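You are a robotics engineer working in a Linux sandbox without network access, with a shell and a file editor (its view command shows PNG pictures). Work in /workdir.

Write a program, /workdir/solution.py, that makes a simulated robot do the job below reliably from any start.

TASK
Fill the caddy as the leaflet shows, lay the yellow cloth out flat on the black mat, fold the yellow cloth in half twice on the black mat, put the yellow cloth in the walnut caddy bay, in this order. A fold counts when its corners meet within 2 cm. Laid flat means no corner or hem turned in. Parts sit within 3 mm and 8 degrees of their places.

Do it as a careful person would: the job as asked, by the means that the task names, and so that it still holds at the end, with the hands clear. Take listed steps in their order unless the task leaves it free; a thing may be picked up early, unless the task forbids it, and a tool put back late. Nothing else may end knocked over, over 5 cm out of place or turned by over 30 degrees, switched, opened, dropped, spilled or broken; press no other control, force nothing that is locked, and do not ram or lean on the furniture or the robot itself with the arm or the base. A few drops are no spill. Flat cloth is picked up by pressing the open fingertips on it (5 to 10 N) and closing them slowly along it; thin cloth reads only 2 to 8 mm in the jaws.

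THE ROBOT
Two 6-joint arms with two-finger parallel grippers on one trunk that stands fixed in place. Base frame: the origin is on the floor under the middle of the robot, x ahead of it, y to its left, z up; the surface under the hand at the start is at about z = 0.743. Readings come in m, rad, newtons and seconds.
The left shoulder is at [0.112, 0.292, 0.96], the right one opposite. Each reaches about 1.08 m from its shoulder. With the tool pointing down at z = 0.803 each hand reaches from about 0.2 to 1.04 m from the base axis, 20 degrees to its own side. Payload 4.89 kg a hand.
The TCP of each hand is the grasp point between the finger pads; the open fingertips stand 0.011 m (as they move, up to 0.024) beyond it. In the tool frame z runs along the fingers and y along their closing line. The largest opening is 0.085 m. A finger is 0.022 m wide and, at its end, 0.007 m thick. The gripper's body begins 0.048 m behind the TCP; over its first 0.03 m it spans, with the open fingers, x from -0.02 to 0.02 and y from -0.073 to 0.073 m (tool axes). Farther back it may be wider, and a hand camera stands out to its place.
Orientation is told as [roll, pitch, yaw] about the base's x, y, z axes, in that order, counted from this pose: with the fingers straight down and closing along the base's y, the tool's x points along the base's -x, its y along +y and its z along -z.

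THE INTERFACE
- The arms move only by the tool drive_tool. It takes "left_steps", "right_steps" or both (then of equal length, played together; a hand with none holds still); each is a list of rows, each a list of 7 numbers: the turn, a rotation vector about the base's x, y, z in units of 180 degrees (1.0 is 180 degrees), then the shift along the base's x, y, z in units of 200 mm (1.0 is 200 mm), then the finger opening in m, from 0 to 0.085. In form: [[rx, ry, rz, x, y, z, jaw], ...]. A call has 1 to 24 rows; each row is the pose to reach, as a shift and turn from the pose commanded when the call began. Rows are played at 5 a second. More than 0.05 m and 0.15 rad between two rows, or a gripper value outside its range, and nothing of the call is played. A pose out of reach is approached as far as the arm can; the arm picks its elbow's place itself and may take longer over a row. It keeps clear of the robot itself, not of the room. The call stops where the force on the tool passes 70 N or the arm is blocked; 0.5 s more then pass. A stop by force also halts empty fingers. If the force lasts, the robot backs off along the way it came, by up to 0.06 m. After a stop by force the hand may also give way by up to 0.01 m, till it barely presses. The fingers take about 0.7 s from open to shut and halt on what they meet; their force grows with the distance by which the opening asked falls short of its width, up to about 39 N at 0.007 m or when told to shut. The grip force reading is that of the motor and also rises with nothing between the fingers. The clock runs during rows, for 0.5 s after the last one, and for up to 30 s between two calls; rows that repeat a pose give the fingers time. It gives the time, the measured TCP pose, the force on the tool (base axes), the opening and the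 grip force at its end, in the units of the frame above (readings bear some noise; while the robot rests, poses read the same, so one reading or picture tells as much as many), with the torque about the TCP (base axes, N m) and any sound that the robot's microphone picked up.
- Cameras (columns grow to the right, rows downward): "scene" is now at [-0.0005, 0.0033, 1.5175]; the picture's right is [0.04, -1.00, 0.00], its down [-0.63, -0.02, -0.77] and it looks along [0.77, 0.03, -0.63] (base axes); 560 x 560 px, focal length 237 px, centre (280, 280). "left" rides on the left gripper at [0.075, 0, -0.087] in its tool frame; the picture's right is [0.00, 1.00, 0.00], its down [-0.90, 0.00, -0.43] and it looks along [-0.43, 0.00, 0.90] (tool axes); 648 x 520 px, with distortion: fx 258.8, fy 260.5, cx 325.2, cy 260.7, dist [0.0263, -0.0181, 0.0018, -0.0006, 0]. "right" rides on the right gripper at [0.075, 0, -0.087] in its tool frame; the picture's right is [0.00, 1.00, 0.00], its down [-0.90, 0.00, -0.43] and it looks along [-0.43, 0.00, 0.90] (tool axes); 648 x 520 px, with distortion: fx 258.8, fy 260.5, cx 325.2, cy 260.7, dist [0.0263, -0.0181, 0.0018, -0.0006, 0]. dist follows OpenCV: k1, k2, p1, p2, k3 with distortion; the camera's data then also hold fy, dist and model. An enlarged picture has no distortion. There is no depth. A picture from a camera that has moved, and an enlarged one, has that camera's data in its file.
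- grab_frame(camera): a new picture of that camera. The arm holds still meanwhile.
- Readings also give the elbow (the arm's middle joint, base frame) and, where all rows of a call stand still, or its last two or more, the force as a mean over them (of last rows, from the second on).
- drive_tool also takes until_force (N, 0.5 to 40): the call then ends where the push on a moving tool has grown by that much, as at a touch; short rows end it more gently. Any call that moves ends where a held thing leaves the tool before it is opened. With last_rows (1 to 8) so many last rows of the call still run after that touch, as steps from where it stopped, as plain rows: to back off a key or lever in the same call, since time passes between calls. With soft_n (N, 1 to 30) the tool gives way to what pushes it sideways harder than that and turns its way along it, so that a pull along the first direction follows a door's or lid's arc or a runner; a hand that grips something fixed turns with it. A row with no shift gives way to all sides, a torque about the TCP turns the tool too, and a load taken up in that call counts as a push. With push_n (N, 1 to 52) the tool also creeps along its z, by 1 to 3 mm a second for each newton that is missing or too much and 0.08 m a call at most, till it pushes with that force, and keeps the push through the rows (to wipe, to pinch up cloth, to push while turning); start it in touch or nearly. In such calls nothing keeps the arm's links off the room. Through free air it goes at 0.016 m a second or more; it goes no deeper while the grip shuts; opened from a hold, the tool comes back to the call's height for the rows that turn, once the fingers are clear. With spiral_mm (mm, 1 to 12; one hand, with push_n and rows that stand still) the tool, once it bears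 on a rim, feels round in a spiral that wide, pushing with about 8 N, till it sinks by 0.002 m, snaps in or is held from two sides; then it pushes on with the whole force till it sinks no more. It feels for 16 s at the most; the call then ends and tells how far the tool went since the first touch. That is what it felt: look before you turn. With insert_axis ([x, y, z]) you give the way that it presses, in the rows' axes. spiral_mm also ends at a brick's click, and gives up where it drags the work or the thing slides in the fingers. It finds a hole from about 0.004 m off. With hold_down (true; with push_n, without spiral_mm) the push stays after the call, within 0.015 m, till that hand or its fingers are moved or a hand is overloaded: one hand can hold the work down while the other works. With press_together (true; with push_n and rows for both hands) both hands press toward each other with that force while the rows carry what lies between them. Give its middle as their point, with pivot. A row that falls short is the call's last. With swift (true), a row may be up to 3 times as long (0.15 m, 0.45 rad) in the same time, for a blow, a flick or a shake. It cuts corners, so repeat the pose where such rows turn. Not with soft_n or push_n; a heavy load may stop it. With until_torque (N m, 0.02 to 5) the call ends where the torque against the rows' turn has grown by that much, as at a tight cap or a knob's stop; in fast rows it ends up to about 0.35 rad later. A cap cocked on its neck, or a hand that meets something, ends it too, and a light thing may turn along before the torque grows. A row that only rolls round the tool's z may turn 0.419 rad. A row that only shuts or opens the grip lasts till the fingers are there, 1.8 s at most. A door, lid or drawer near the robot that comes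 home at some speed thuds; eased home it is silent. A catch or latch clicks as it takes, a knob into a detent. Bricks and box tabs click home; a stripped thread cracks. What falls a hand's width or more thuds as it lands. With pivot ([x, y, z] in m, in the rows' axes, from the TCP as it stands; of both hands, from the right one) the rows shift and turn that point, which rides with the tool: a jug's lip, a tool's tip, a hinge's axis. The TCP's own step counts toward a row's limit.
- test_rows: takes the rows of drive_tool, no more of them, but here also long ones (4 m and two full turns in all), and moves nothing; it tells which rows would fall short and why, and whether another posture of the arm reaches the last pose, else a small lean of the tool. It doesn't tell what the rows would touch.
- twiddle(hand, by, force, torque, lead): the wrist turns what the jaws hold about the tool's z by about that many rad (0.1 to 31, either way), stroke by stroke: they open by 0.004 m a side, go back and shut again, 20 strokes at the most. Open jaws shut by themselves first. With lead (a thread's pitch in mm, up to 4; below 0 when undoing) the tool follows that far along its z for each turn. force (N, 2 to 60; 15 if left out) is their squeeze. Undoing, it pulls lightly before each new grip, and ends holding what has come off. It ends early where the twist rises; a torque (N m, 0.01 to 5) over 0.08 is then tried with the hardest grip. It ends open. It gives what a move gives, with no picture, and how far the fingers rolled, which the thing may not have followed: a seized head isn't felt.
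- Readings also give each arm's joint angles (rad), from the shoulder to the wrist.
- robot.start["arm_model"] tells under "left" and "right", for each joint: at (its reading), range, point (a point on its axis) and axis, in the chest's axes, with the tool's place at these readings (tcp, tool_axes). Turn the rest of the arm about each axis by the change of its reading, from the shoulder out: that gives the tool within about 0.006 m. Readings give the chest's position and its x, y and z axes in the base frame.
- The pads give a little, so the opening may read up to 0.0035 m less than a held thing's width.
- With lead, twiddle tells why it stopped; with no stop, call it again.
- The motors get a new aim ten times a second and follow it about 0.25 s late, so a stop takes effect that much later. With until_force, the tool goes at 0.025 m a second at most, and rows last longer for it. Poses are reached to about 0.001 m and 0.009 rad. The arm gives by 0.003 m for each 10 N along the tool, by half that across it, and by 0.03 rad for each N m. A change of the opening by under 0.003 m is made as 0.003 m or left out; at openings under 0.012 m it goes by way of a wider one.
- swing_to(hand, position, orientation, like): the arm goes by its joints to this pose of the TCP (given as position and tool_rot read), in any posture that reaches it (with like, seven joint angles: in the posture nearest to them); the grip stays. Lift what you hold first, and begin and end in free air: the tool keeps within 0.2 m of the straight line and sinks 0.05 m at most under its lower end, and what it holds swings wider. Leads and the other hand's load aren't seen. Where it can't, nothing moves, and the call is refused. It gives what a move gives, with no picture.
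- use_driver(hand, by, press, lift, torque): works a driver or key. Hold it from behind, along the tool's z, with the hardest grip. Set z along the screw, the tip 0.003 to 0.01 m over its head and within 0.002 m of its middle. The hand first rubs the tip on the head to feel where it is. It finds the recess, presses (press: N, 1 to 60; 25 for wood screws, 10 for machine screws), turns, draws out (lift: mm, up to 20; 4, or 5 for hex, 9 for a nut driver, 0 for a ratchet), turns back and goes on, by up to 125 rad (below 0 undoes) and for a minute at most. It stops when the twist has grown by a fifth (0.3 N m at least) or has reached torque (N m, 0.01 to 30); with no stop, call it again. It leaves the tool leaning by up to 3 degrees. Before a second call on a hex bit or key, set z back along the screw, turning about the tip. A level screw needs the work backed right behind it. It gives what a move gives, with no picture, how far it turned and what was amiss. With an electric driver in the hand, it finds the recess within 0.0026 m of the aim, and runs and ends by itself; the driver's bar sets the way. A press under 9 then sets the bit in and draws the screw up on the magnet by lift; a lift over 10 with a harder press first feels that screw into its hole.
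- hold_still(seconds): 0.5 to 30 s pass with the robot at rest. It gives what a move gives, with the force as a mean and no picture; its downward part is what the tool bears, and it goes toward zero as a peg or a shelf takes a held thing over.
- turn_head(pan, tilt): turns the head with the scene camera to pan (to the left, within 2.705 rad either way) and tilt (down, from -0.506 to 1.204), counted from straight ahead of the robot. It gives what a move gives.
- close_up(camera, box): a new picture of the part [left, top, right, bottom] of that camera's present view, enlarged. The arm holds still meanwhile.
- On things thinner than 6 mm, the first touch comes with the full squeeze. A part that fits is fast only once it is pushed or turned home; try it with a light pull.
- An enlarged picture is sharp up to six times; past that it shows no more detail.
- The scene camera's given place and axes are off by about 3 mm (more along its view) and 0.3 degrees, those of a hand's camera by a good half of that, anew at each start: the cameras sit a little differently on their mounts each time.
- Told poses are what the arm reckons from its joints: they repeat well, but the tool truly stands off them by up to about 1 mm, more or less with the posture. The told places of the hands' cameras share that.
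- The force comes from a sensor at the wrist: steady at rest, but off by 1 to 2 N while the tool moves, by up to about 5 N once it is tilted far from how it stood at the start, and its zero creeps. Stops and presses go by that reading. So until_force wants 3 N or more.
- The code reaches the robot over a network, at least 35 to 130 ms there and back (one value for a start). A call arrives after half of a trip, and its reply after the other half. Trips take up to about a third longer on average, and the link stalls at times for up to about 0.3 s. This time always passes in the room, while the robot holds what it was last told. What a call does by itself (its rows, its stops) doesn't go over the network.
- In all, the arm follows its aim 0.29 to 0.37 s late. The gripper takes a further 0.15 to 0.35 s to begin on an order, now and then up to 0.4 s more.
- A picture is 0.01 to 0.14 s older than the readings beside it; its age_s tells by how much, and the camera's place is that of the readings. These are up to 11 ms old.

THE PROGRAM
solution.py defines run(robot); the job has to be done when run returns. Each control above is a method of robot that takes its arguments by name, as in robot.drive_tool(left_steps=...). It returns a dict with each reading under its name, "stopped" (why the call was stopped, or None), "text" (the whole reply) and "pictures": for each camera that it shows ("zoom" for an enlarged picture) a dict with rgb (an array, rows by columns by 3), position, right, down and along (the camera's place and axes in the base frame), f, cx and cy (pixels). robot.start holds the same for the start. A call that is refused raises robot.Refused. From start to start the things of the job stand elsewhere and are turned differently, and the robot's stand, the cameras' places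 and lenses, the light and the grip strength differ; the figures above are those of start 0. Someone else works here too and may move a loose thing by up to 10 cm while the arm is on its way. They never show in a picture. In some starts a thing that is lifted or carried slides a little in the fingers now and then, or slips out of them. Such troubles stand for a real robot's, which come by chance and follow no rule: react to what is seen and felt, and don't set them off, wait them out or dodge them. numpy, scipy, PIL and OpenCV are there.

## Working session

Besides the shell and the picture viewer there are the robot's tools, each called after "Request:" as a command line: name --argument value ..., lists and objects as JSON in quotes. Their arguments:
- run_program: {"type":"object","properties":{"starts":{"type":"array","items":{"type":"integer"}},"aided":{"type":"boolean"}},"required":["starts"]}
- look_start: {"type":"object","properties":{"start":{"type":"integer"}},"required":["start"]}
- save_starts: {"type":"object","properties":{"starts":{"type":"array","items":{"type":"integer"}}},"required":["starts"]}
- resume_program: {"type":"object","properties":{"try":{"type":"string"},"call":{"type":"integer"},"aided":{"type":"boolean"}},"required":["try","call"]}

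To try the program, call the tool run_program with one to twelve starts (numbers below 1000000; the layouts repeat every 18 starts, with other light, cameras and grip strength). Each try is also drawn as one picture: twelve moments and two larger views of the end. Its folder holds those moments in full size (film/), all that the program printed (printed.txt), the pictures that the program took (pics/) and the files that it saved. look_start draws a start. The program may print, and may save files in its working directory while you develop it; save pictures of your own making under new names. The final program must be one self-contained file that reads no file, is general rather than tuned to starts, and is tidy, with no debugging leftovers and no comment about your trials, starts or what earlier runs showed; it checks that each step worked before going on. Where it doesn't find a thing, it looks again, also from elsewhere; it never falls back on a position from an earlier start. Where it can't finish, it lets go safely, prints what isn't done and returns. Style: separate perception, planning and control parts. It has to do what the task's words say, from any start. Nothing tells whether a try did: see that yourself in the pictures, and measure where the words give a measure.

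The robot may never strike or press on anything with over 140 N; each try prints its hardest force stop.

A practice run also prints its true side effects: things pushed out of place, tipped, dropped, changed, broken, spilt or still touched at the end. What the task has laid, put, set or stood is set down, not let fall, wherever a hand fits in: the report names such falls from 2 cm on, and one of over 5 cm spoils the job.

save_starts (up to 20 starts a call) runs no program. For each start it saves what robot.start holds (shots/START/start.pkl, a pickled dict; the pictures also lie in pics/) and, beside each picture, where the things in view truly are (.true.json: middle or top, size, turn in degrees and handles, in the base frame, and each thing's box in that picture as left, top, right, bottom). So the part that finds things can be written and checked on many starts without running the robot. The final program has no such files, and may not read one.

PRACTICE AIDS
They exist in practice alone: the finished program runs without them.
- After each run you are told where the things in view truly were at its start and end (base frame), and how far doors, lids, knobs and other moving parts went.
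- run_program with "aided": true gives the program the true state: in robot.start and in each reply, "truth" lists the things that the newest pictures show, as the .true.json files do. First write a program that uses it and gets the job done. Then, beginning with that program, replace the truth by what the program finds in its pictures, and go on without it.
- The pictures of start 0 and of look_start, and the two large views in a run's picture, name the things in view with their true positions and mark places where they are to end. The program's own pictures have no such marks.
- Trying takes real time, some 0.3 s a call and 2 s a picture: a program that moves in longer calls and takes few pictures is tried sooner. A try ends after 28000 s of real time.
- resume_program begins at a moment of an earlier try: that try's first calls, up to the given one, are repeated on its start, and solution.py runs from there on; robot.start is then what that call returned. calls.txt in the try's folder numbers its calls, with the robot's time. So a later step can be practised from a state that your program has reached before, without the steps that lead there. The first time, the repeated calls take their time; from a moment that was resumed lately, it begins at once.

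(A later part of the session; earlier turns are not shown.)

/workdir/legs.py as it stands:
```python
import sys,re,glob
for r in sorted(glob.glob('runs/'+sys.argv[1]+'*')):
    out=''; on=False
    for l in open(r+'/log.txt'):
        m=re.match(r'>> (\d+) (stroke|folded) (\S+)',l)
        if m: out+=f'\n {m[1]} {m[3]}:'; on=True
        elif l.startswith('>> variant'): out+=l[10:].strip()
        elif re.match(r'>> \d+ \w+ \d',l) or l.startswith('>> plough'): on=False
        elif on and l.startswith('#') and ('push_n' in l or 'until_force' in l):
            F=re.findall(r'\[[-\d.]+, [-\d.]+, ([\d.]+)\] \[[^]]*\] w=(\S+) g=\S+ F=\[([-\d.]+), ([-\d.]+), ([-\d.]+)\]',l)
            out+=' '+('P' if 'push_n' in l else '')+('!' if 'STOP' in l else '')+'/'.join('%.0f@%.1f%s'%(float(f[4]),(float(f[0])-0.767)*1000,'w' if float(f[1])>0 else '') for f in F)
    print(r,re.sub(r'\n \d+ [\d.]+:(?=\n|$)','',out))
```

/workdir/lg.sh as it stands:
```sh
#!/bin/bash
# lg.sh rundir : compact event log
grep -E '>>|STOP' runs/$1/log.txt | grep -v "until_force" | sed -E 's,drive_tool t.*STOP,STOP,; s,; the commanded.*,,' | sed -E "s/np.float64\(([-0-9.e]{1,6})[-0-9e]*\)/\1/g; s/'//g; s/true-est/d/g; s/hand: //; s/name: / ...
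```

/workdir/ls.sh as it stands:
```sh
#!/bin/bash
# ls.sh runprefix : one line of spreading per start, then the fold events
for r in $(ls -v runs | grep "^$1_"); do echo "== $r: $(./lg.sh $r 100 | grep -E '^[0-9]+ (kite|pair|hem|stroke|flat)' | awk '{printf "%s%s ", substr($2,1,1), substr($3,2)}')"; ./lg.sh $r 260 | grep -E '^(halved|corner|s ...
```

```bash
cd /workdir; python3 legs.py 072 | cut -c1-220 | head -120; ./ls.sh 072 | cut -c1-160 | head -80
```

```text
runs/072_start116 
 9 0.81:(4, 0.008) P8@1.9w/3@2.7w 7@1.6w/3@2.5w P5@1.7w/3@2.5w 3@1.4w/4@1.8w 3@1.2w/4@2.0w 2@1.3w/2@2.1w P3@1.3w/4@2.0w 3@1.1w/4@1.9w
 10 1.0:(4, 0.008) P6@1.3w/1@2.8w 7@1.3w/2@2.8w P4@1.3w/4@2.3w 3@1.2w/5@2.3w
 11 1.02:(4, 0.008) P6@1.2w/1@2.9w 6@1.2w/1@3.0w P4@1.3w/3@2.1w 5@1.3w/9@2.0w
 14 0.82:(4, 0.0) P6@1.6/1@2.6 5@1.3/0@2.5 P3@1.3/2@1.9 3@1.0/5@1.5 2@1.0/5@1.4 P3@1.0/4@1.5 3@0.9/3@1.6 3@1.0/4@1.6
 17 0.83:(7, 0.008) P2@1.4w/20@1.9w !9@1.0w/12@2.0w P7@1.2w/3@2.1w 6@1.4w/5@1.9w 5@1.4w/4@1.9w P5@1.4w/12@1.7w 6@1.1w/7@2.0w 0@-1.1w/1@-0.4w
 19 0.83:(7, 0.008) P8@1.6w/7@2.3w 5@1.7w/6@2.3w 5@1.5w/5@2.1w 5@1.2w/6@1.9w 7@1.4w/6@2.0w 5@1.1w/6@1.9w
 22 0.81:(4, 0.008) P6@1.5w/2@2.1w 4@1.8w/1@2.4w P4@1.8w/4@2.1w 3@1.5w/4@2.1w 3@1.3w/3@1.9w 3@1.4w/3@1.9w 3@1.5w/4@1.9w
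 25 0.79:(4, 0.0) P5@1.0/2@2.6 5@1.0/1@2.1 P4@1.0/15@1.6 5@1.3/3@1.6 4@1.0/4@1.4 5@1.0/4@1.6 5@0.9/4@1.6 5@0.8/4@1.7
runs/072_start121 
 6 0.74:(7, 0.008) P7@1.9w/6@2.0w 7@2.1w/5@1.9w 6@1.9w/4@2.1w 3@1.0w/2@1.2w P9@0.9w/7@1.1w 6@0.8w/6@0.9w 6@0.7w/6@1.0w 6@0.8w/8@1.2w
 7 1.0:(7, 0.008) P8@0.8w/7@0.9w 8@0.7w/7@0.9w 8@0.7w/6@1.0w
 10 0.81:(4, 0.008) P3@2.0w/4@1.7w 3@1.9w/3@1.5w 2@0.9w/3@1.1w 3@1.0w/3@1.1w 3@0.9w/3@1.2w 4@1.1w/2@1.1w
 13 0.82:(4, 0.0) P3@0.6/5@1.0 4@0.6/4@1.3 2@0.4/4@1.3 P3@0.3/4@1.3 -0@-0.4/6@1.3 P5@-0.8/3@1.3 6@-1.1/4@1.0 P4@-1.1/3@1.1 0@-2.0/5@1.1
 15 0.79:(4, 0.0) P5@1.5/4@1.3 5@1.5/5@1.3 4@1.5/4@1.2 5@1.5/5@1.3 5@1.5/4@1.2 5@1.5/-1@-1.8
 19 0.68:(4, 0.0) P4@1.0/5@1.6 5@0.8/5@1.4 4@0.7/3@0.9 3@0.5/3@0.7 3@0.5/4@0.8 3@0.6/4@0.8 2@0.7/3@0.7 P3@0.7/4@0.7 3@0.6/-1@-0.5 P4@0.6/5@-3.1 4@0.6/4@-3.3 2@0.4/-1@-5.8
 20 0.84:(4, 0.0) P4@0.4/4@0.6 3@0.5/4@0.6 4@0.3/5@0.6 3@0.3/5@0.8 3@0.5/5@0.7
 21 0.87:(4, 0.0) P2@0.6/7@0.6 2@0.6/7@0.6 P3@0.6/5@0.6 5@0.4/4@0.6 5@1.0/4@0.6 5@1.0/5@0.6
 23 0.79:(7, 0.008) P7@1.4w/8@1.9w 6@1.3w/8@1.9w 6@0.6w/8@0.8w 7@1.1w/7@1.2w 3@-0.6w/7@0.9w P6@-0.6w/7@1.0w 10@-0.5w/7@1.1w
 24 0.93:(7, 0.008) P6@1.1w/7@1.0w 6@1.1w/7@1.0w 6@0.9w/7@1.0w 4@-0.6w/7@1.0w 6@-0.4w/7@1.0w
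 26 0.8:(7, 0.008) P8@1.4w/6@1.5w 7@1.7w/6@1.7w 4@1.0w/5@1.0w 4@1.0w/5@1.1w P6@0.9w/7@1.1w 6@1.0w/7@1.0w 6@0.9w/7@1.1w
== 072_start116: k.22 k.31 k.2 k.22 k.39 k.36 k.34 p.33 h.75 s.81 s.0 s.02 f.03 h.03 s.82 f.02 h.02 s.83 h.83 s.83 f.03 h.03 s.81 f.02 h.02 s.79 f.03 h.03 
12 flat 1.03 [] {gaps: [3, 4, 5, 2]} @ 203
15 flat 1.02 [] {gaps: [4, 1, 4, 3]} @ 236
20 flat 1.03 [] {gaps: [4, 2, 3, 4]} @ 297
23 flat 1.02 [] {gaps: [6, 2, 3, 4]} @ 329
26 flat 1.03 [] {gaps: [3, 2, 4, 4]} @ 361
== 072_start121: k.18 k.11 k.17 p.37 p.3 p.71 s.74 s.0 f.02 h.02 s.81 f.02 h.02 s.82 h.81 s.79 h.73 h.71 h.68 s.68 s.84 s.87 p.84 s.79 s.93 h.92 s.8 f.01 h.01 
8 flat 1.02 [] {gaps: [3, 3, 4, 3]} @ 144
11 flat 1.02 [] {gaps: [5, 3, 4, 2]} @ 174
27 flat 1.01 [] {gaps: [4, 3, 7, 8]} @ 396
```

```bash
cd /workdir; wc -l src/*.py; cat solution.py
```

```text
   337 src/a_geometry.py
   110 src/b1_kit.py
   259 src/b2_see.py
   433 src/b3_parts.py
   341 src/b4_cloth.py
   267 src/b9_plan_parts.py
   359 src/b9z_plan_cloth.py
   163 src/b9zz_plan_fold.py
   153 src/c_control.py
   100 src/d_survey.py
   252 src/e_parts.py
   220 src/f_cloth.py
   118 src/g_fold.py
    27 src/h_run.py
  3139 total
import sys; sys.path.insert(0,'/workdir')
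import dev
from dev import *
def run(robot):
    g=begin(robot); w=cloth_world(g); s0=dev.stroke; V=itertools.cycle([(7,0.008),(4,0.008),(4,0.0)]); v=[None]
    def stroke(rig,presses):
        log('>> variant',v[0]); s0(rig,presses,*v[0])
        if SPY[0].n>400: raise Unfinished('enough')
    dev.stroke=stroke
    try:
        while SPY[0].n<370:
            v[0]=next(V)
            try: p=spread_out(g,w,9)
            except Unfinished as e:
                if 'enough' in str(e): break
                release(g,w,*HANDS); continue
            open_up(g,w,p.relief,None,np.zeros(2))
    finally: hands_off(g)
```

```bash
cd /workdir; cat src/c_control.py src/d_survey.py src/h_run.py
```

```text
# =============================================================================
# Control: moves, grips and pictures
# =============================================================================

ROW_TIME = 0.2
MAX_ROWS = 24
ARM_GAP = 0.008
GIVE = 0.0003  # how far the arm gives along the tool, in m for each N


class Rig:
    """The robot's controls in terms of absolute poses."""

    def __init__(self, robot):
        self.robot = robot
        self.reading = robot.start
        chest = np.array(self.reading["chest position"])
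        self.arm = {hand: ArmModel(robot.start["arm_model"][hand], chest) for hand in HANDS}
        self.aim = {hand: self.pose(hand) for hand in HANDS}
        self.jaw = {hand: min(self.width(hand), MAX_JAW) for hand in HANDS}
        self.lens = {camera: View(picture, camera) for camera, picture in robot.start["pictures"].items()}
        self.mount = {hand: self.pose(hand).inverse() @ self.lens[hand].pose for hand in HANDS}
        self.errors = {}
        self.gains = {camera: grey_gain(self.lens["scene"].rgb) for camera in self.lens}

    def pose(self, hand):
        axes = Rotation.from_euler("xyz", self.reading[hand + "_tool_rot"]).as_matrix() @ FINGERS_DOWN
        return Pose(np.array(self.reading[hand + "_position"], float), axes)

    def width(self, hand):
        return self.reading[hand + "_width"]

    def force(self, hand):
        return np.array(self.reading[hand + "_wrist_force"], float)

    def play(self, rows, least_gap=ARM_GAP, **options):
        """Plays {hand: [(pose, jaw), ...]}. Returns why it was stopped, or None."""
        if self.crowding(rows, least_gap):
            return "the arms would meet"
        first, count = 0, len(next(iter(rows.values())))
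        while first < count:
            part = {hand: path[first:first + MAX_ROWS] for hand, path in rows.items()}
            empty = [hand for hand in HANDS if self.width(hand) < self.jaw[hand] + 0.0007]
            steps = {hand + "_steps": [self._row(hand, *row) for row in path] for hand, path in part.items()}
            self.reading = self.robot.drive_tool(**steps, **options)
            stopped = self.reading["stopped"]
            short = False
            for hand, path in part.items():
                aim, self.jaw[hand] = path[-1]
                miss = dist(aim.p, self.pose(hand).p)
                short |= miss > 0.015 and "push_n" not in options
                self.aim[hand] = self.pose(hand) if stopped or miss > 0.004 else aim
                if "push_n" in options and not stopped:
                    self.aim[hand] = self.pose(hand).raised(-GIVE * self.force(hand)[2])
            let_go = re.search(r"row (\d+) \((\w+) hand\): the held thing left", stopped or "")
            if let_go and let_go[2] in empty:
                first += max(1, int(let_go[1]) - 1)
            elif stopped or short:
                return stopped or "the arm fell short"
            else:
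                first += MAX_ROWS
        return None

    def gap(self, row):
        """The gap between the arms with the hands of {hand: (pose, jaw)} there and any other where it is."""
        return capsule_gap(*(self.arm[hand].capsules(*row.get(hand, (self.aim[hand], self.jaw[hand]))) for hand in HANDS))

    def crowding(self, rows, least_gap):
        """Whether these rows bring the arms too near each other."""
        least = min(least_gap, self.gap({}) - 0.003)
        return any(self.gap(dict(zip(rows, row))) < least for row in zip(*rows.values()))

    def _row(self, hand, pose, jaw):
        origin = self.aim[hand]
        rotvec = Rotation.from_matrix(pose.axes @ origin.axes.T).as_rotvec()
        return [float(x) for x in (*rotvec / np.pi, *(pose.p - origin.p) / 0.2, np.clip(jaw, 0.0, MAX_JAW))]

    def rows_through(self, ways, speed, spin):
        """Rows that lead each hand through its poses; the hands pass their n-th poses together."""
        rows = {hand: [self.aim[hand]] for hand in ways}
        for stage in zip(*ways.values()):
            legs = [(self.arm[hand], rows[hand][-1], goal) for hand, goal in zip(ways, stage)]
            seconds = max(max(dist(a.p, b.p) / speed, arm.turning(a, b) / spin) for arm, a, b in legs)
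            for hand, (arm, a, b) in zip(ways, legs):
                rows[hand] += arm.between(a, b, max(1, int(np.ceil(seconds / ROW_TIME - 1e-6))))
        return {hand: path[1:] for hand, path in rows.items()}

    def move(self, ways, jaw=None, speed=0.22, spin=0.65, settle=0, **options):
        """Moves {hand: pose or list of poses}. Returns why it was stopped, or None."""
        ways = {hand: way if isinstance(way, list) else [way] for hand, way in ways.items()}
        rows = self.rows_through(ways, speed, spin)
        jaws = {hand: self.jaw[hand] if jaw is None else jaw for hand in ways}
        return self.play({hand: [(pose, jaws[hand]) for pose in path + path[-1:] * settle]
                          for hand, path in rows.items()}, **options)

    def perform(self, step):
        """Plays a step of a script. Returns why it was stopped, or None."""
        paths = self.rows_through(step.ways, step.speed, 0.65)
        shutting = any(jaw < self.jaw[hand] for hand, jaw in step.jaws.items())
        rows = {}
        for hand in step.ways | step.jaws:
            path = paths.get(hand, [self.aim[hand]] * len(next(iter(paths.values()), [])))
            path = self.arm[hand].between(self.aim[hand], path[-1], 4) if shutting else path
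            jaw = step.jaws.get(hand, self.jaw[hand])
            jaws = np.linspace(max(jaw, self.jaw[hand]), jaw, len(path) + 1)[1:]
            rows[hand] = list(zip(path, jaws)) + [(path[-1] if path else self.aim[hand], jaw)] * step.settle
        return self.play(rows, least_gap=0.001)

    def can_follow(self, stages):
        """Whether the robot finds these {hand: (pose, jaw)} in reach and clear of its own body."""
        picks = np.unique(np.linspace(0, len(stages) - 1, MAX_ROWS).round().astype(int))
        steps = {hand + "_steps": [self._row(hand, *stages[n][hand]) for n in picks] for hand in HANDS}
        return "fall short" not in self.robot.test_rows(**steps)["text"]

    def trim(self, hand, pose, tolerance=0.0004):
        """Takes out what is left between the measured pose and this one."""
        for _ in range(3):
            if dist(self.pose(hand).p, pose.p) < tolerance:
                break
            self.aim[hand] = self.pose(hand)
            self.move({hand: pose}, settle=1)

    def set_jaws(self, hands, jaw, rows=2):
        return self.play({hand: [(self.aim[hand], jaw)] * rows for hand in hands})

    def _view(self, picture, camera):
        view = View(picture, camera).corrected(self.errors)
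        view.gain = self.gains[camera]
        if camera in HANDS:
            view.hidden = own_hand_mask(view, self.pose(camera), self.width(camera))
        return view

    def lens_at(self, camera, tool=None):
        """The camera's whole view as it stands, or as it would with its hand at this pose."""
        lens = copy.copy(self.lens[camera])
        if camera in HANDS:
            lens.pose = (tool or self.pose(camera)) @ self.mount[camera]
        return lens.corrected(self.errors)

    def zoom(self, camera, points, margin=0.0):
        """An enlarged picture that holds these points of the base frame, as far as the camera sees them."""
        lens = self.lens_at(camera)
        pixels = np.clip(lens.project(points).reshape(-1, 2), 0, lens.size)
        half = np.max((np.ptp(pixels, axis=0) / 2 + margin) / lens.size).clip(1 / 12, 0.45) * lens.size
        centre = np.clip((pixels.min(0) + pixels.max(0)) / 2, half, lens.size - half)
        box = [int(n) for n in (*centre - half, *centre + half)]
        return self._view(self.robot.close_up(camera=camera, box=box)["pictures"]["zoom"], camera)

    def turn_head(self, pan, tilt):
        self.reading = self.robot.turn_head(pan=pan, tilt=tilt)
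        self.lens["scene"] = View(self.robot.grab_frame(camera="scene")["pictures"]["scene"], "scene")


# =============================================================================
# The job, first stage: finding the fixed things and calibrating the cameras
# =============================================================================

TRAVEL_Z = 0.92


class Unfinished(Exception):
    """A step could not be done."""


@dataclass
class Bench:
    """The level poses of the things that stay where they are."""
    mat: Pose
    caddy: Pose
    leaflet: Pose


def rest_pose(hand):
    """A pose beside the work, out of the scene camera's way."""
    return Pose(np.array([0.48, 0.5 * OUTWARD[hand], 1.06]), tool_axes())


def risen(rig, hand, z):
    """The hand's pose raised to at least this height."""
    here = rig.aim[hand]
    return rig.arm[hand].leaning(at_height(here.p, max(here.p[2], z)), *yaw_and_lean(here.axes), spare=0.003)


def step_aside(rig, *hands):
    hands = [hand for hand in hands if dist(rig.aim[hand].p, rest_pose(hand).p) > 0.01]
    if hands:
        rig.move({hand: [risen(rig, hand, TRAVEL_Z), rest_pose(hand)] for hand in hands}, speed=0.24)


def balance_on_mat(view, mat):
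    """The gains that make the mat grey in this picture."""
    pixels = view.project(mat.to_base(Grid.around((0, 0), MAT_SIDE / 2 - 0.02, 0.01).points(MAT_Z)))
    return grey_gain(sample(view.rgb.astype(np.float32), pixels[view.shows(pixels)]))


def find_bench(rig):
    """Finds mat, caddy and leaflet with the scene camera, turning the head if one of them is not seen."""
    pan, tilt = rig.reading["head pan, tilt"]
    for glance in (None, (0.0, 0.8), (0.3, 0.7), (-0.3, 0.7), (0.0, 1.0), (pan, tilt)):
        if glance:
            rig.turn_head(*glance)
        view = rig.zoom("scene", corners_of((0.8, 0.0), (0.9, 1.0), TABLE_Z))
        mat = find_mat(view)
        if mat is None:
            continue
        view.gain = rig.gains["scene"] = balance_on_mat(view, mat)
        caddy, leaflet = find_caddy(view), find_leaflet(view, mat)
        if caddy is not None and leaflet is not None:
            return Bench(mat, caddy, leaflet)
    raise Unfinished("the mat, the caddy or the leaflet was not found")


def calibrate(rig, bench):
    """Looks at the caddy's holes and the mat's edges from all round, and fits the cameras' mounts to that."""
    holes = bench.caddy.to_base([0.06, 0.0, CADDY_Z + 0.11])
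    corner = bench.mat.to_base([-0.06, 0.06, MAT_Z + 0.25])
    whole_caddy = bench.caddy.to_base(corners_of((0, 0), CADDY_SIZE, CADDY_Z))
    whole_mat = bench.mat.to_base(corners_of((0, 0), (MAT_SIDE, MAT_SIDE), MAT_Z))
    scene = rig.zoom("scene", np.vstack([whole_caddy, whole_mat]), margin=6)
    views = {"mat": [scene], "caddy": [scene]}
    for yaw in (-2.2, -0.9, 0.0, 0.9, 2.2):
        rig.move({RIGHT: rig.arm[RIGHT].leaning(holes, yaw), LEFT: rig.arm[LEFT].leaning(corner, yaw - 0.4)}, settle=2)
        views["caddy"].append(rig.zoom(RIGHT, whole_caddy, margin=10))
        views["mat"].append(rig.zoom(LEFT, whole_mat, margin=10))
    rig.move({RIGHT: rig.arm[RIGHT].leaning(bench.mat.to_base([-0.04, -0.1, MAT_Z + 0.28]), 0.0),
              LEFT: rest_pose(LEFT)}, settle=2)
    both = rig.zoom(RIGHT, np.vstack([whole_caddy, whole_mat]))
    sightings = [(view, "mat", *mat_outline(bench.mat, view.pose.p)) for view in views["mat"] + [both]]
    sightings += [(view, "caddy", *caddy_outline(HOLES)) for view in views["caddy"] + [both]]
    poses, rig.errors, shares = adjust(sightings, *first_fit(sightings, {"mat": bench.mat, "caddy": bench.caddy}))
    bench.mat, bench.caddy = poses["mat"], poses["caddy"]
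    rig.gains[LEFT] = balance_on_mat(views["mat"][3], bench.mat)
    rig.gains[RIGHT] = balance_on_mat(both, bench.mat)
    return shares


def set_up(rig):
    """Finds the fixed things, with the cameras calibrated on them."""
    for _ in range(3):
        step_aside(rig, *HANDS)
        rig.errors = {}
        bench = find_bench(rig)
        shares = calibrate(rig, bench)
        note('calibrated', shares=np.round(shares, 2))
        if np.median(shares) > 0.8:
            step_aside(rig, *HANDS)
            behind = bench.mat.to_base(corners_of((0.3, -0.03), (0.4, 0.8), TABLE_Z))
            bench.leaflet = find_leaflet(rig.zoom("scene", behind), bench.mat) or bench.leaflet
            note('bench', mat=bench.mat.p, caddy=bench.caddy.p, leaflet=bench.leaflet.p, yaw=np.degrees(bearing(bench.leaflet.axes[:, 0])))
            return bench
    raise Unfinished("the cameras could not be calibrated on the mat and the caddy")


# =============================================================================
# The whole job
# =============================================================================

def hands_off(rig):
    """Sets down whatever the hands still hold, and takes them clear of the table."""
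    for hand in HANDS:
        if rig.jaw[hand] == 0 and rig.width(hand) > 0.0007:
            rig.move({hand: rig.aim[hand].at_z(MAT_Z + 0.03)}, until_force=4)
            rig.set_jaws([hand], rig.width(hand) + 0.015, rows=3)
    step_aside(rig, *HANDS)


def run(robot):
    rig = Rig(robot)
    undone = ["filling the caddy", "laying the cloth flat, folding it twice and putting it in the bay"]
    try:
        world = World(set_up(rig))
        fill_caddy(rig, world)
        undone.pop(0)
        put_cloth_away(rig, world)
    except (Unfinished, robot.Refused) as trouble:
        print(f"Stopped, because {trouble}. Not done: {'; '.join(undone)}.")
    finally:
        hands_off(rig)
```

```bash
cd /workdir; cat src/f_cloth.py src/g_fold.py
```

```text
# =============================================================================
# The job, third stage: laying the cloth out flat
# =============================================================================

def gaze(rig, hand, spot, lean, distance):
    """The pose from which a hand's camera looks past its fingers at a spot on the mat."""
    axes = tool_axes(-OUTWARD[hand] * np.pi / 2, lean)
    eye = at_height(spot, MAT_Z) - distance * axes @ unit([-0.12, 0.0, 1.0])
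    return Pose(eye - axes @ rig.mount[hand].p, axes)


def scan(rig, world, hand, spot, half=0.24, distance=0.46):
    """The relief of the cloth round a spot, from two pictures of a free hand's camera."""
    arm = rig.arm[hand]
    outward = heading(arm.azimuth(at_height(spot, MAT_Z)))
    for extra in np.arange(0.0, 0.9, 0.04):
        poses = [gaze(rig, hand, spot, outward * extra + (side * 0.13, 0.0), distance) for side in (1, -1)]
        if arm.reaches(*poses) and all(rig.gap({hand: (pose, MAX_JAW)}) > 0.03 for pose in poses):
            break
    views = []
    for pose in sorted(poses, key=lambda pose: dist(pose.p, rig.aim[hand].p)):
        rig.move({hand: [risen(rig, hand, TRAVEL_Z), pose]}, jaw=MAX_JAW, speed=0.24, spin=0.72, settle=2)
        views.append(rig.zoom(hand, corners_of(spot[:2], (1.7 * half, 1.7 * half), MAT_Z)))
    return Relief(views, world.bench, spot, half)


def locate_cloth(rig, world):
    """The middle of the cloth as the scene camera sees it."""
    step_aside(rig, *HANDS)
    table = world.bench.mat.to_base(corners_of((0.1, 0.0), (0.7, 1.25), TABLE_Z))
    view = rig.zoom("scene", table)
    patch = largest_patch(cloth_mask(view) & silhouette(view, level_pose(0, 0, 0), [table], grow=15))
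    if patch.sum() < 150:
        raise Unfinished("the cloth was not found")
    return view.on_plane(np.argwhere(patch)[:, ::-1], MAT_Z + 0.01).mean(0)[:2]


def has_cloth(rig, hand):
    return rig.jaw[hand] == 0 and rig.width(hand) > 0.0007


def run_script(rig, steps):
    """Plays steps one after the other. Returns whether none was stopped and the cloth stayed in the hands."""
    for step in steps:
        stopped = rig.perform(step)
        if stopped or not all(has_cloth(rig, hand) for hand in step.holding):
            note('script', step=[s is step for s in steps].index(True), stopped=stopped, w=[rig.width(h) for h in HANDS])
            return False
    return True


def pinch_up(rig, holds):
    """Presses the open fingertips on the cloth and closes them along it. Returns whether all these hands got it."""
    ways = {}
    for hold in holds:
        hand, rig.jaw[hold.hand] = hold.hand, hold.pinch.jaw
        over = rig.arm[hand].leaning(at_height(hold.pose.p, TRAVEL_Z - 0.03), *yaw_and_lean(hold.pose.axes), spare=0.003)
        ways[hand] = [risen(rig, hand, TRAVEL_Z - 0.03), over, hold.pose.raised(hold.pinch.top + 0.02)]
    if rig.move(ways) or rig.move({hold.hand: hold.pose.raised(0.008) for hold in holds}, speed=0.06):
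        return False
    shares = (1, 1, 1, 1, 1, *np.linspace(1, 0, 7)[1:], 0, 0)
    rig.play({hold.hand: [(rig.aim[hold.hand], hold.pinch.jaw * share) for share in shares] for hold in holds}, push_n=7)
    note('pinch', w=[(h.hand, rig.width(h.hand), round((rig.pose(h.hand).p[2] - h.pose.p[2]) * 1000, 1), round(h.pinch.flaw, 1)) for h in holds])
    rig.move({hold.hand: [rig.aim[hold.hand].raised(rise) for rise in (0.0025, 0.003, 0.0035, 0.03)] for hold in holds}, speed=0.1)
    return all(has_cloth(rig, hold.hand) for hold in holds)


def release(rig, world, *hands):
    """Lets the cloth go and draws these hands clear; cloth that hangs high is first lowered onto the mat."""
    high = {hand: rig.aim[hand] for hand in hands if has_cloth(rig, hand) and fingertips(rig.aim[hand])[2] > MAT_Z + 0.085}
    if high:
        shift = at_height(world.bench.mat.p, MAT_Z + 0.05) - np.mean([fingertips(pose) for pose in high.values()], axis=0)
        rig.move({hand: [within_reach(rig.arm[hand], pose.shifted(shift * (1, 1, drop))) for drop in (0, 1)]
                  for hand, pose in high.items()}, speed=0.12)
    rig.set_jaws(hands, 0.03, rows=3)
    backed = {hand: rig.aim[hand].shifted(-0.035 * rig.aim[hand].axes[:, 2]) for hand in hands}
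    rig.move({hand: [pose, rig.arm[hand].leaning(pose.raised(0.04).p, *yaw_and_lean(pose.axes), spare=0.003)]
              for hand, pose in backed.items()}, speed=0.15)


def carry(rig, path, speed):
    """Leads both hands through a path of pose pairs. Returns whether they got there with the cloth."""
    return run_script(rig, [Step({hand: [poses[hand] for poses in path] for hand in HANDS}, speed=speed, holding=HANDS)])


def drag_out(rig, world, hold):
    """Lets the cloth hang from one hand and draws it out over the mat, toward that hand's side."""
    hand, mat, arm = hold.hand, world.bench.mat, rig.arm[hold.hand]
    tail, head = (mat.to_base([x, y * OUTWARD[hand], 0.0])[:2] for x, y in ((0.05, -0.15), (-0.1, 0.2)))
    yaw = bearing(tail - head) + hold.twist
    start = over_fingertips(arm, at_height(fingertips(rig.aim[hand]), MAT_Z + 0.3), yaw_and_lean(rig.aim[hand].axes)[0])
    path = [over_fingertips(arm, at_height(tail + share * (head - tail), MAT_Z + z), yaw)
            for share, z in ((0.0, 0.42), (0.05, 0.38), (0.55, 0.19), (1.0, 0.07))]
    step_aside(rig, *(other for other in HANDS if other != hand))
    rig.move({hand: [start, path[0]]}, speed=0.22, settle=2)
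    note('hanging', F=rig.force(hand).round().tolist(), w=rig.width(hand))
    if has_cloth(rig, hand):
        rig.move({hand: path[1:]}, speed=0.16)
    return tail + 0.3 * (head - tail)


def stretch(rig):
    """Draws the hands apart till the cloth between them is taut. Returns their span."""
    line = unit(rig.aim[LEFT].p - rig.aim[RIGHT].p) * (1, 1, 0)
    room_left = (CLOTH_SIDE * 1.42 - hands_span(rig)) / 2
    rig.move({hand: rig.aim[hand].shifted(line * OUTWARD[hand] * room_left) for hand in HANDS}, speed=0.025, until_force=3.5)
    return hands_span(rig)


def hands_span(rig):
    return dist(*(fingertips(rig.pose(hand)) for hand in HANDS))


def lay(rig, world, plan):
    """Lifts the cloth by two holds, stretches it if it is slack, and draws it down over the mat.

    Returns the span held; None where the cloth was not laid.
    """
    mat, arms = world.bench.mat, rig.arm
    if not carry(rig, raising_path(arms, rig.aim, mat.p, HANG_Z), speed=0.2):
        return None
    span = hands_span(rig)
    if plan.slack:
        span = stretch(rig) - 0.014
        turned = pair_poses(arms, mat.p, np.pi / 2, span, HANG_Z, plan.yaws(span))
        if path_is_clear(arms, [rig.aim, turned], world.obstacles()) and not carry(rig, [turned], speed=0.22):
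            return None
        span = stretch(rig) - 0.004
    steps = plan_laying(arms, rig.aim, plan, span, mat, world.obstacles())
    note('stretched', span=round(span, 3), w=[rig.width(h) for h in HANDS], way=plan.way, steps=bool(steps))
    return span if steps and all(has_cloth(rig, hand) for hand in HANDS) and run_script(rig, steps) else None


def stroke(rig, presses, force=7, jaw=0.008):
    """Presses the shut fingertips on the cloth and draws them along the mat."""
    ways = {hand: [risen(rig, hand, TRAVEL_Z - 0.03),
                   rig.arm[hand].leaning(at_height(press.pose.p, TRAVEL_Z - 0.05), *yaw_and_lean(press.pose.axes), spare=0.003),
                   press.pose.raised(press.top + 0.015)] for hand, press in presses.items()}
    if not (rig.move(ways, jaw=jaw) or rig.move({hand: press.pose.raised(0.005) for hand, press in presses.items()}, speed=0.06)):
        count = int(max(np.linalg.norm(press.shift) for press in presses.values()) / 0.02) + 2
        paths = [np.linspace(press.tautening, press.shift, count) for press in presses.values()]
        starts = {hand: rig.aim[hand].p for hand in presses}
        for goals in zip(*paths):
            if any(abs(rig.force(hand)[2] - force) > 0.45 * force for hand in presses):
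                rig.play({hand: [(rig.aim[hand], jaw)] * 4 for hand in presses}, push_n=force)
            rig.move({hand: Pose(at_height(starts[hand] + goal, rig.aim[hand].p[2]), rig.aim[hand].axes)
                      for hand, goal in zip(presses, goals)}, speed=0.025, until_force=20)
            note('leg', F=('S' if rig.reading['stopped'] else '') + '/'.join('%d,%d' % (np.hypot(*rig.force(h)[:2]), rig.force(h)[2]) for h in presses))
    rig.move({hand: risen(rig, hand, MAT_Z + 0.12) for hand in presses})


def survey_cloth(rig, world, spot, hands=HANDS):
    """The cloth's relief, seen by the nearest of these hands: round a spot, or else wherever the cloth is found."""
    for _ in range(3):
        viewer = min(hands, key=lambda hand: dist(rig.arm[hand].base[:2], spot))
        step_aside(rig, *(hand for hand in hands if hand != viewer))
        relief = scan(rig, world, viewer, spot)
        if relief.share < 0.03:
            spot = locate_cloth(rig, world)
        elif relief.is_cut_off and dist(relief.middle, spot) > 0.04:
            spot = relief.middle
        else:
            return relief
    raise Unfinished("the cloth could not be seen well")


def open_up(rig, world, relief, anchor, doubt):
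    """One step from a heap toward an open cloth.

    Returns the hold that is kept, if any, where the cloth lies, and the way in which its edge last held faces.
    """
    free = [hand for hand in HANDS if anchor is None or hand != anchor.hand]
    anchor = anchor and replace(anchor, pose=rig.aim[anchor.hand], cost=0.0)
    plan, singles = plan_opening(rig.arm, relief, anchor, doubt, world.bench.mat, world.obstacles())
    chosen = [plan.holds[hand] for hand in free] if plan else [
        hold for hold in singles if rig.gap({hold.hand: (hold.pose, PINCH_JAW)}) > 0.015][:1]
    note(('pair' if plan.holds[LEFT].pinch.jaw == PINCH_JAW else 'hem') if plan else 'kite', relief=relief, pinches=[hold.pinch for hold in chosen], cost=plan and round(plan.cost, 1))
    step_aside(rig, *(hand for hand in free if hand not in [hold.hand for hold in chosen]))
    if not chosen or not pinch_up(rig, chosen):
        release(rig, world, *(free if chosen else HANDS))
        return anchor if chosen else None, relief.middle, doubt
    if plan:
        span = lay(rig, world, plan)
        chosen = sorted((hold for hold in plan.holds.values() if has_cloth(rig, hold.hand)), key=lambda hold: hold.pinch.flaw)
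        if span or len(chosen) != 1:
            keep = chosen[0] if chosen and span and span > CLOTH_SIDE else None
            release(rig, world, *(hand for hand in HANDS if keep is None or hand != keep.hand))
            return keep, world.bench.mat.p[:2], np.array([plan.way, 0.0])
    elif anchor is not None:
        release(rig, world, anchor.hand)
    spot = drag_out(rig, world, chosen[0])
    return chosen[0] if has_cloth(rig, chosen[0].hand) else None, spot, np.zeros(2)


def spread_out(rig, world, rounds=50):
    """Lays the cloth out flat on the mat. Returns its pattern."""
    mat, obstacles = world.bench.mat, world.obstacles()
    anchor, spot, lack, doubt = None, locate_cloth(rig, world), np.inf, np.zeros(2)
    for _ in range(rounds):
        relief = survey_cloth(rig, world, spot, [hand for hand in HANDS if anchor is None or hand != anchor.hand])
        presses = None
        if anchor is None and relief.share > 0.55:
            square = fit_square(relief, doubt)
            if is_flat(square, relief) and is_on_mat(square.corners, mat):
                note('flat', relief=relief, gaps=[int(g * 1000) for g in square.gaps.max(1)])
                return Pattern(relief, flat_corners(relief, square))
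            if is_flat(square, relief):
                presses = plan_centring(rig.arm, relief, square, mat, obstacles)
            elif square.gaps.mean() < 0.9 * lack and square.gaps[:, 3:-3].max(1).min() < 0.012:
                presses = plan_stroke(rig.arm, relief, square, obstacles)
        if presses:
            note('stroke', relief=relief, gaps=[int(g * 1000) for g in square.gaps.max(1)], presses=presses)
            stroke(rig, presses)
            spot, lack = mat.p[:2], square.gaps.mean()
        else:
            anchor, spot, doubt = open_up(rig, world, relief, anchor, doubt)
            lack = np.inf
    raise Unfinished("the cloth could not be laid flat")


# =============================================================================
# The job, last stage: folding the cloth twice and putting it in the bay
# =============================================================================

def open_corners(rig, pattern, frame):
    """The two open corners of the halved cloth; None unless both layers end there."""
    view = rig.zoom("scene", frame.to_base(corners_of((0.08, 0.0), (0.2, 0.36), MAT_Z)))
    outer = np.array([corner_near(view, frame, expected, 0.005) for expected in HALVED])
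    tops = [pattern.corner_near([view], frame, expected, lambda xy: MAT_Z + 0.003) for expected in HALVED]
    note('halved', picture=view, outer=(outer * 1000).round().tolist(), tops=[t is not None and (t * 1000).round().tolist() for t in tops],
         true=[(frame.to_local(c)[:2] * 1000).round().tolist() for c in SPY[0].things.get('yellow cloth', {}).get('own_corners', [])])
    together = all(top is not None and dist(top, corner) < 0.012 for top, corner in zip(tops, outer))
    return outer if together and np.all(np.abs(outer - HALVED) < (0.008, 0.012)) else None


def fold_once(rig, holds, pattern, frame):
    """Folds the flat cloth in half and keeps hold of the crease. Returns its two open corners; None where it failed."""
    if not pinch_up(rig, holds):
        return None
    hang, lay_down, lift_again = placed(halving(), frame, rig.arm)
    lift = Step({hold.hand: [over_fingertips(rig.arm[hold.hand], at_height(hold.pinch.spot, MAT_Z + z), bearing(hold.pinch.inward))
                             for z in (0.06, 0.17)] for hold in holds}, settle=2, holding=HANDS)
    for first in (lift, lift_again, lift_again):
        if not run_script(rig, [first, hang, lay_down]):
            return None
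        corners = open_corners(rig, pattern, frame)
        if corners is not None:
            return corners
    return None


def fold_again(rig, frame, corners):
    """Folds the halved cloth in half again and lets it go. Returns whether the hands kept their holds."""
    if not run_script(rig, placed(taking_hem(corners[1]) + turning_over(corners)[:1], frame, rig.arm)):
        return False
    view = rig.zoom(RIGHT, frame.to_base(corners_of(corners[0], (0.1, 0.1), MAT_Z)))
    fixed = corner_near(view, frame, corners[0], 0.002)
    note('corner', view=view, at=(fixed * 1000).round(), true=[(frame.to_local(c)[:2] * 1000).round().tolist() for c in SPY[0].things.get('yellow cloth', {}).get('own_corners', [])])
    return dist(fixed, corners[0]) < 0.035 and run_script(rig, placed(turning_over(np.array([fixed, corners[1]]))[1:], frame, rig.arm))


def neaten(rig, world, spot, pattern, tolerance):
    """Measures the folded cloth, and strokes its topmost layer out to the corner where that falls short.

    Returns the stack; None where it isn't folded well.
    """
    step_aside(rig, LEFT)
    for strokes_left in (3, 2, 1, 0):
        relief = scan(rig, world, RIGHT, spot, half=0.15, distance=0.36)
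        stack = measure_stack(relief, pattern) if relief.share > 0.1 else None
        note('folded', relief=relief, stack=stack and ((stack.size * 1000).round(), round(stack.fill, 2), round(float(stack.spread), 3)))
        if stack is None or not stack.is_a_quarter:
            return None
        worthwhile = stack.spread > tolerance and strokes_left > (2 if stack.top is None else 0)
        press = worthwhile and plan_smoothing(rig.arm[RIGHT], stack, smoothing_goal(stack, world.bench.caddy), world.obstacles())
        if not press:
            return stack if stack.spread < 0.018 else None
        stroke(rig, {RIGHT: press}, force=5)


def fold_twice(rig, world, flat):
    """Folds the flat cloth with this pattern in half twice on the mat.

    Returns the stack and the pattern of its topmost layer; None where it isn't folded well.
    """
    find_moved_caddy(rig, world)
    mat, obstacles = world.bench.mat, world.obstacles()
    frame = next((frame for frame, stages in fold_frames(rig.arm, mat, obstacles) if rig.can_follow(stages)), None)
    if frame is None:
        raise Unfinished("there is no room to fold the cloth")
    holds = plan_halving_holds(rig.arm, flat.corners, obstacles)
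    if holds is None:
        return None
    pattern = flat.turned(bearing(holds[0].pinch.spot - holds[1].pinch.spot) - np.pi / 2)
    note('frame', at=(frame.p - mat.p)[:2], dump=pattern)
    corners = fold_once(rig, holds, pattern, frame)
    if corners is None or not fold_again(rig, frame, corners):
        release(rig, world, *HANDS)
        return None
    rig.move({hand: risen(rig, hand, TRAVEL_Z - 0.04) for hand in HANDS})
    stack = neaten(rig, world, frame.to_base([0.06, CLOTH_SIDE / 4, 0.0])[:2], pattern.turned(np.pi), 0.015)
    return (stack, pattern.turned(np.pi)) if stack and is_on_mat(stack.corners, mat, 0.012) else None


def grip_crease(rig, stack):
    """Pins the stack with one finger and ploughs the other under the crease on its right. Returns the grip's place."""
    inward, yaw = stack.pose.axes[:2, 1], bearing(stack.pose.axes[:, 0])
    spot = stack.pose.p[:2] + inward * (PINCH_JAW / 2 - 0.008 - stack.size[1] / 2)
    pose = tips_at(spot, 0.002, tool_axes(yaw, inward * 0.04), PINCH_JAW)
    if rig.move({RIGHT: [risen(rig, RIGHT, TRAVEL_Z - 0.04), pose.raised(0.1), pose.raised(0.02), pose.raised(0.005)]}, jaw=PINCH_JAW):
        return None
    shares = (0, 0, 0, 0, *np.linspace(0, 1, 13), 1, 1)
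    rig.play({RIGHT: [(rig.aim[RIGHT].shifted(at_height(inward, 0) * share * PINCH_JAW / 2), PINCH_JAW * (1 - share))
                      for share in shares]}, push_n=8)
    note('plough', w=rig.width(RIGHT))
    return fingertips(rig.aim[RIGHT])[:2] if has_cloth(rig, RIGHT) else None


def stow(rig, world, stack, pattern):
    """Draws the folded cloth into the caddy's bay. Returns whether it lies there, still folded."""
    caddy = world.bench.caddy
    grip = grip_crease(rig, stack)
    if grip is None or not run_script(rig, drawing_in(grip, bearing(stack.pose.axes[:, 0]), caddy)):
        release(rig, world, RIGHT)
        return False
    stack = neaten(rig, world, caddy.to_base([*BAY_CENTRE, 0.0])[:2], pattern, 0.012)
    return stack is not None and is_in_bay(stack.corners, caddy)


def put_cloth_away(rig, world):
    """Lays the cloth flat, folds it and stows it; where a step fails it begins again with laying it flat."""
    for _ in range(6):
        folded = fold_twice(rig, world, spread_out(rig, world))
        if folded and stow(rig, world, *folded):
            return
    raise Unfinished("the cloth could not be folded and put in the bay")
```

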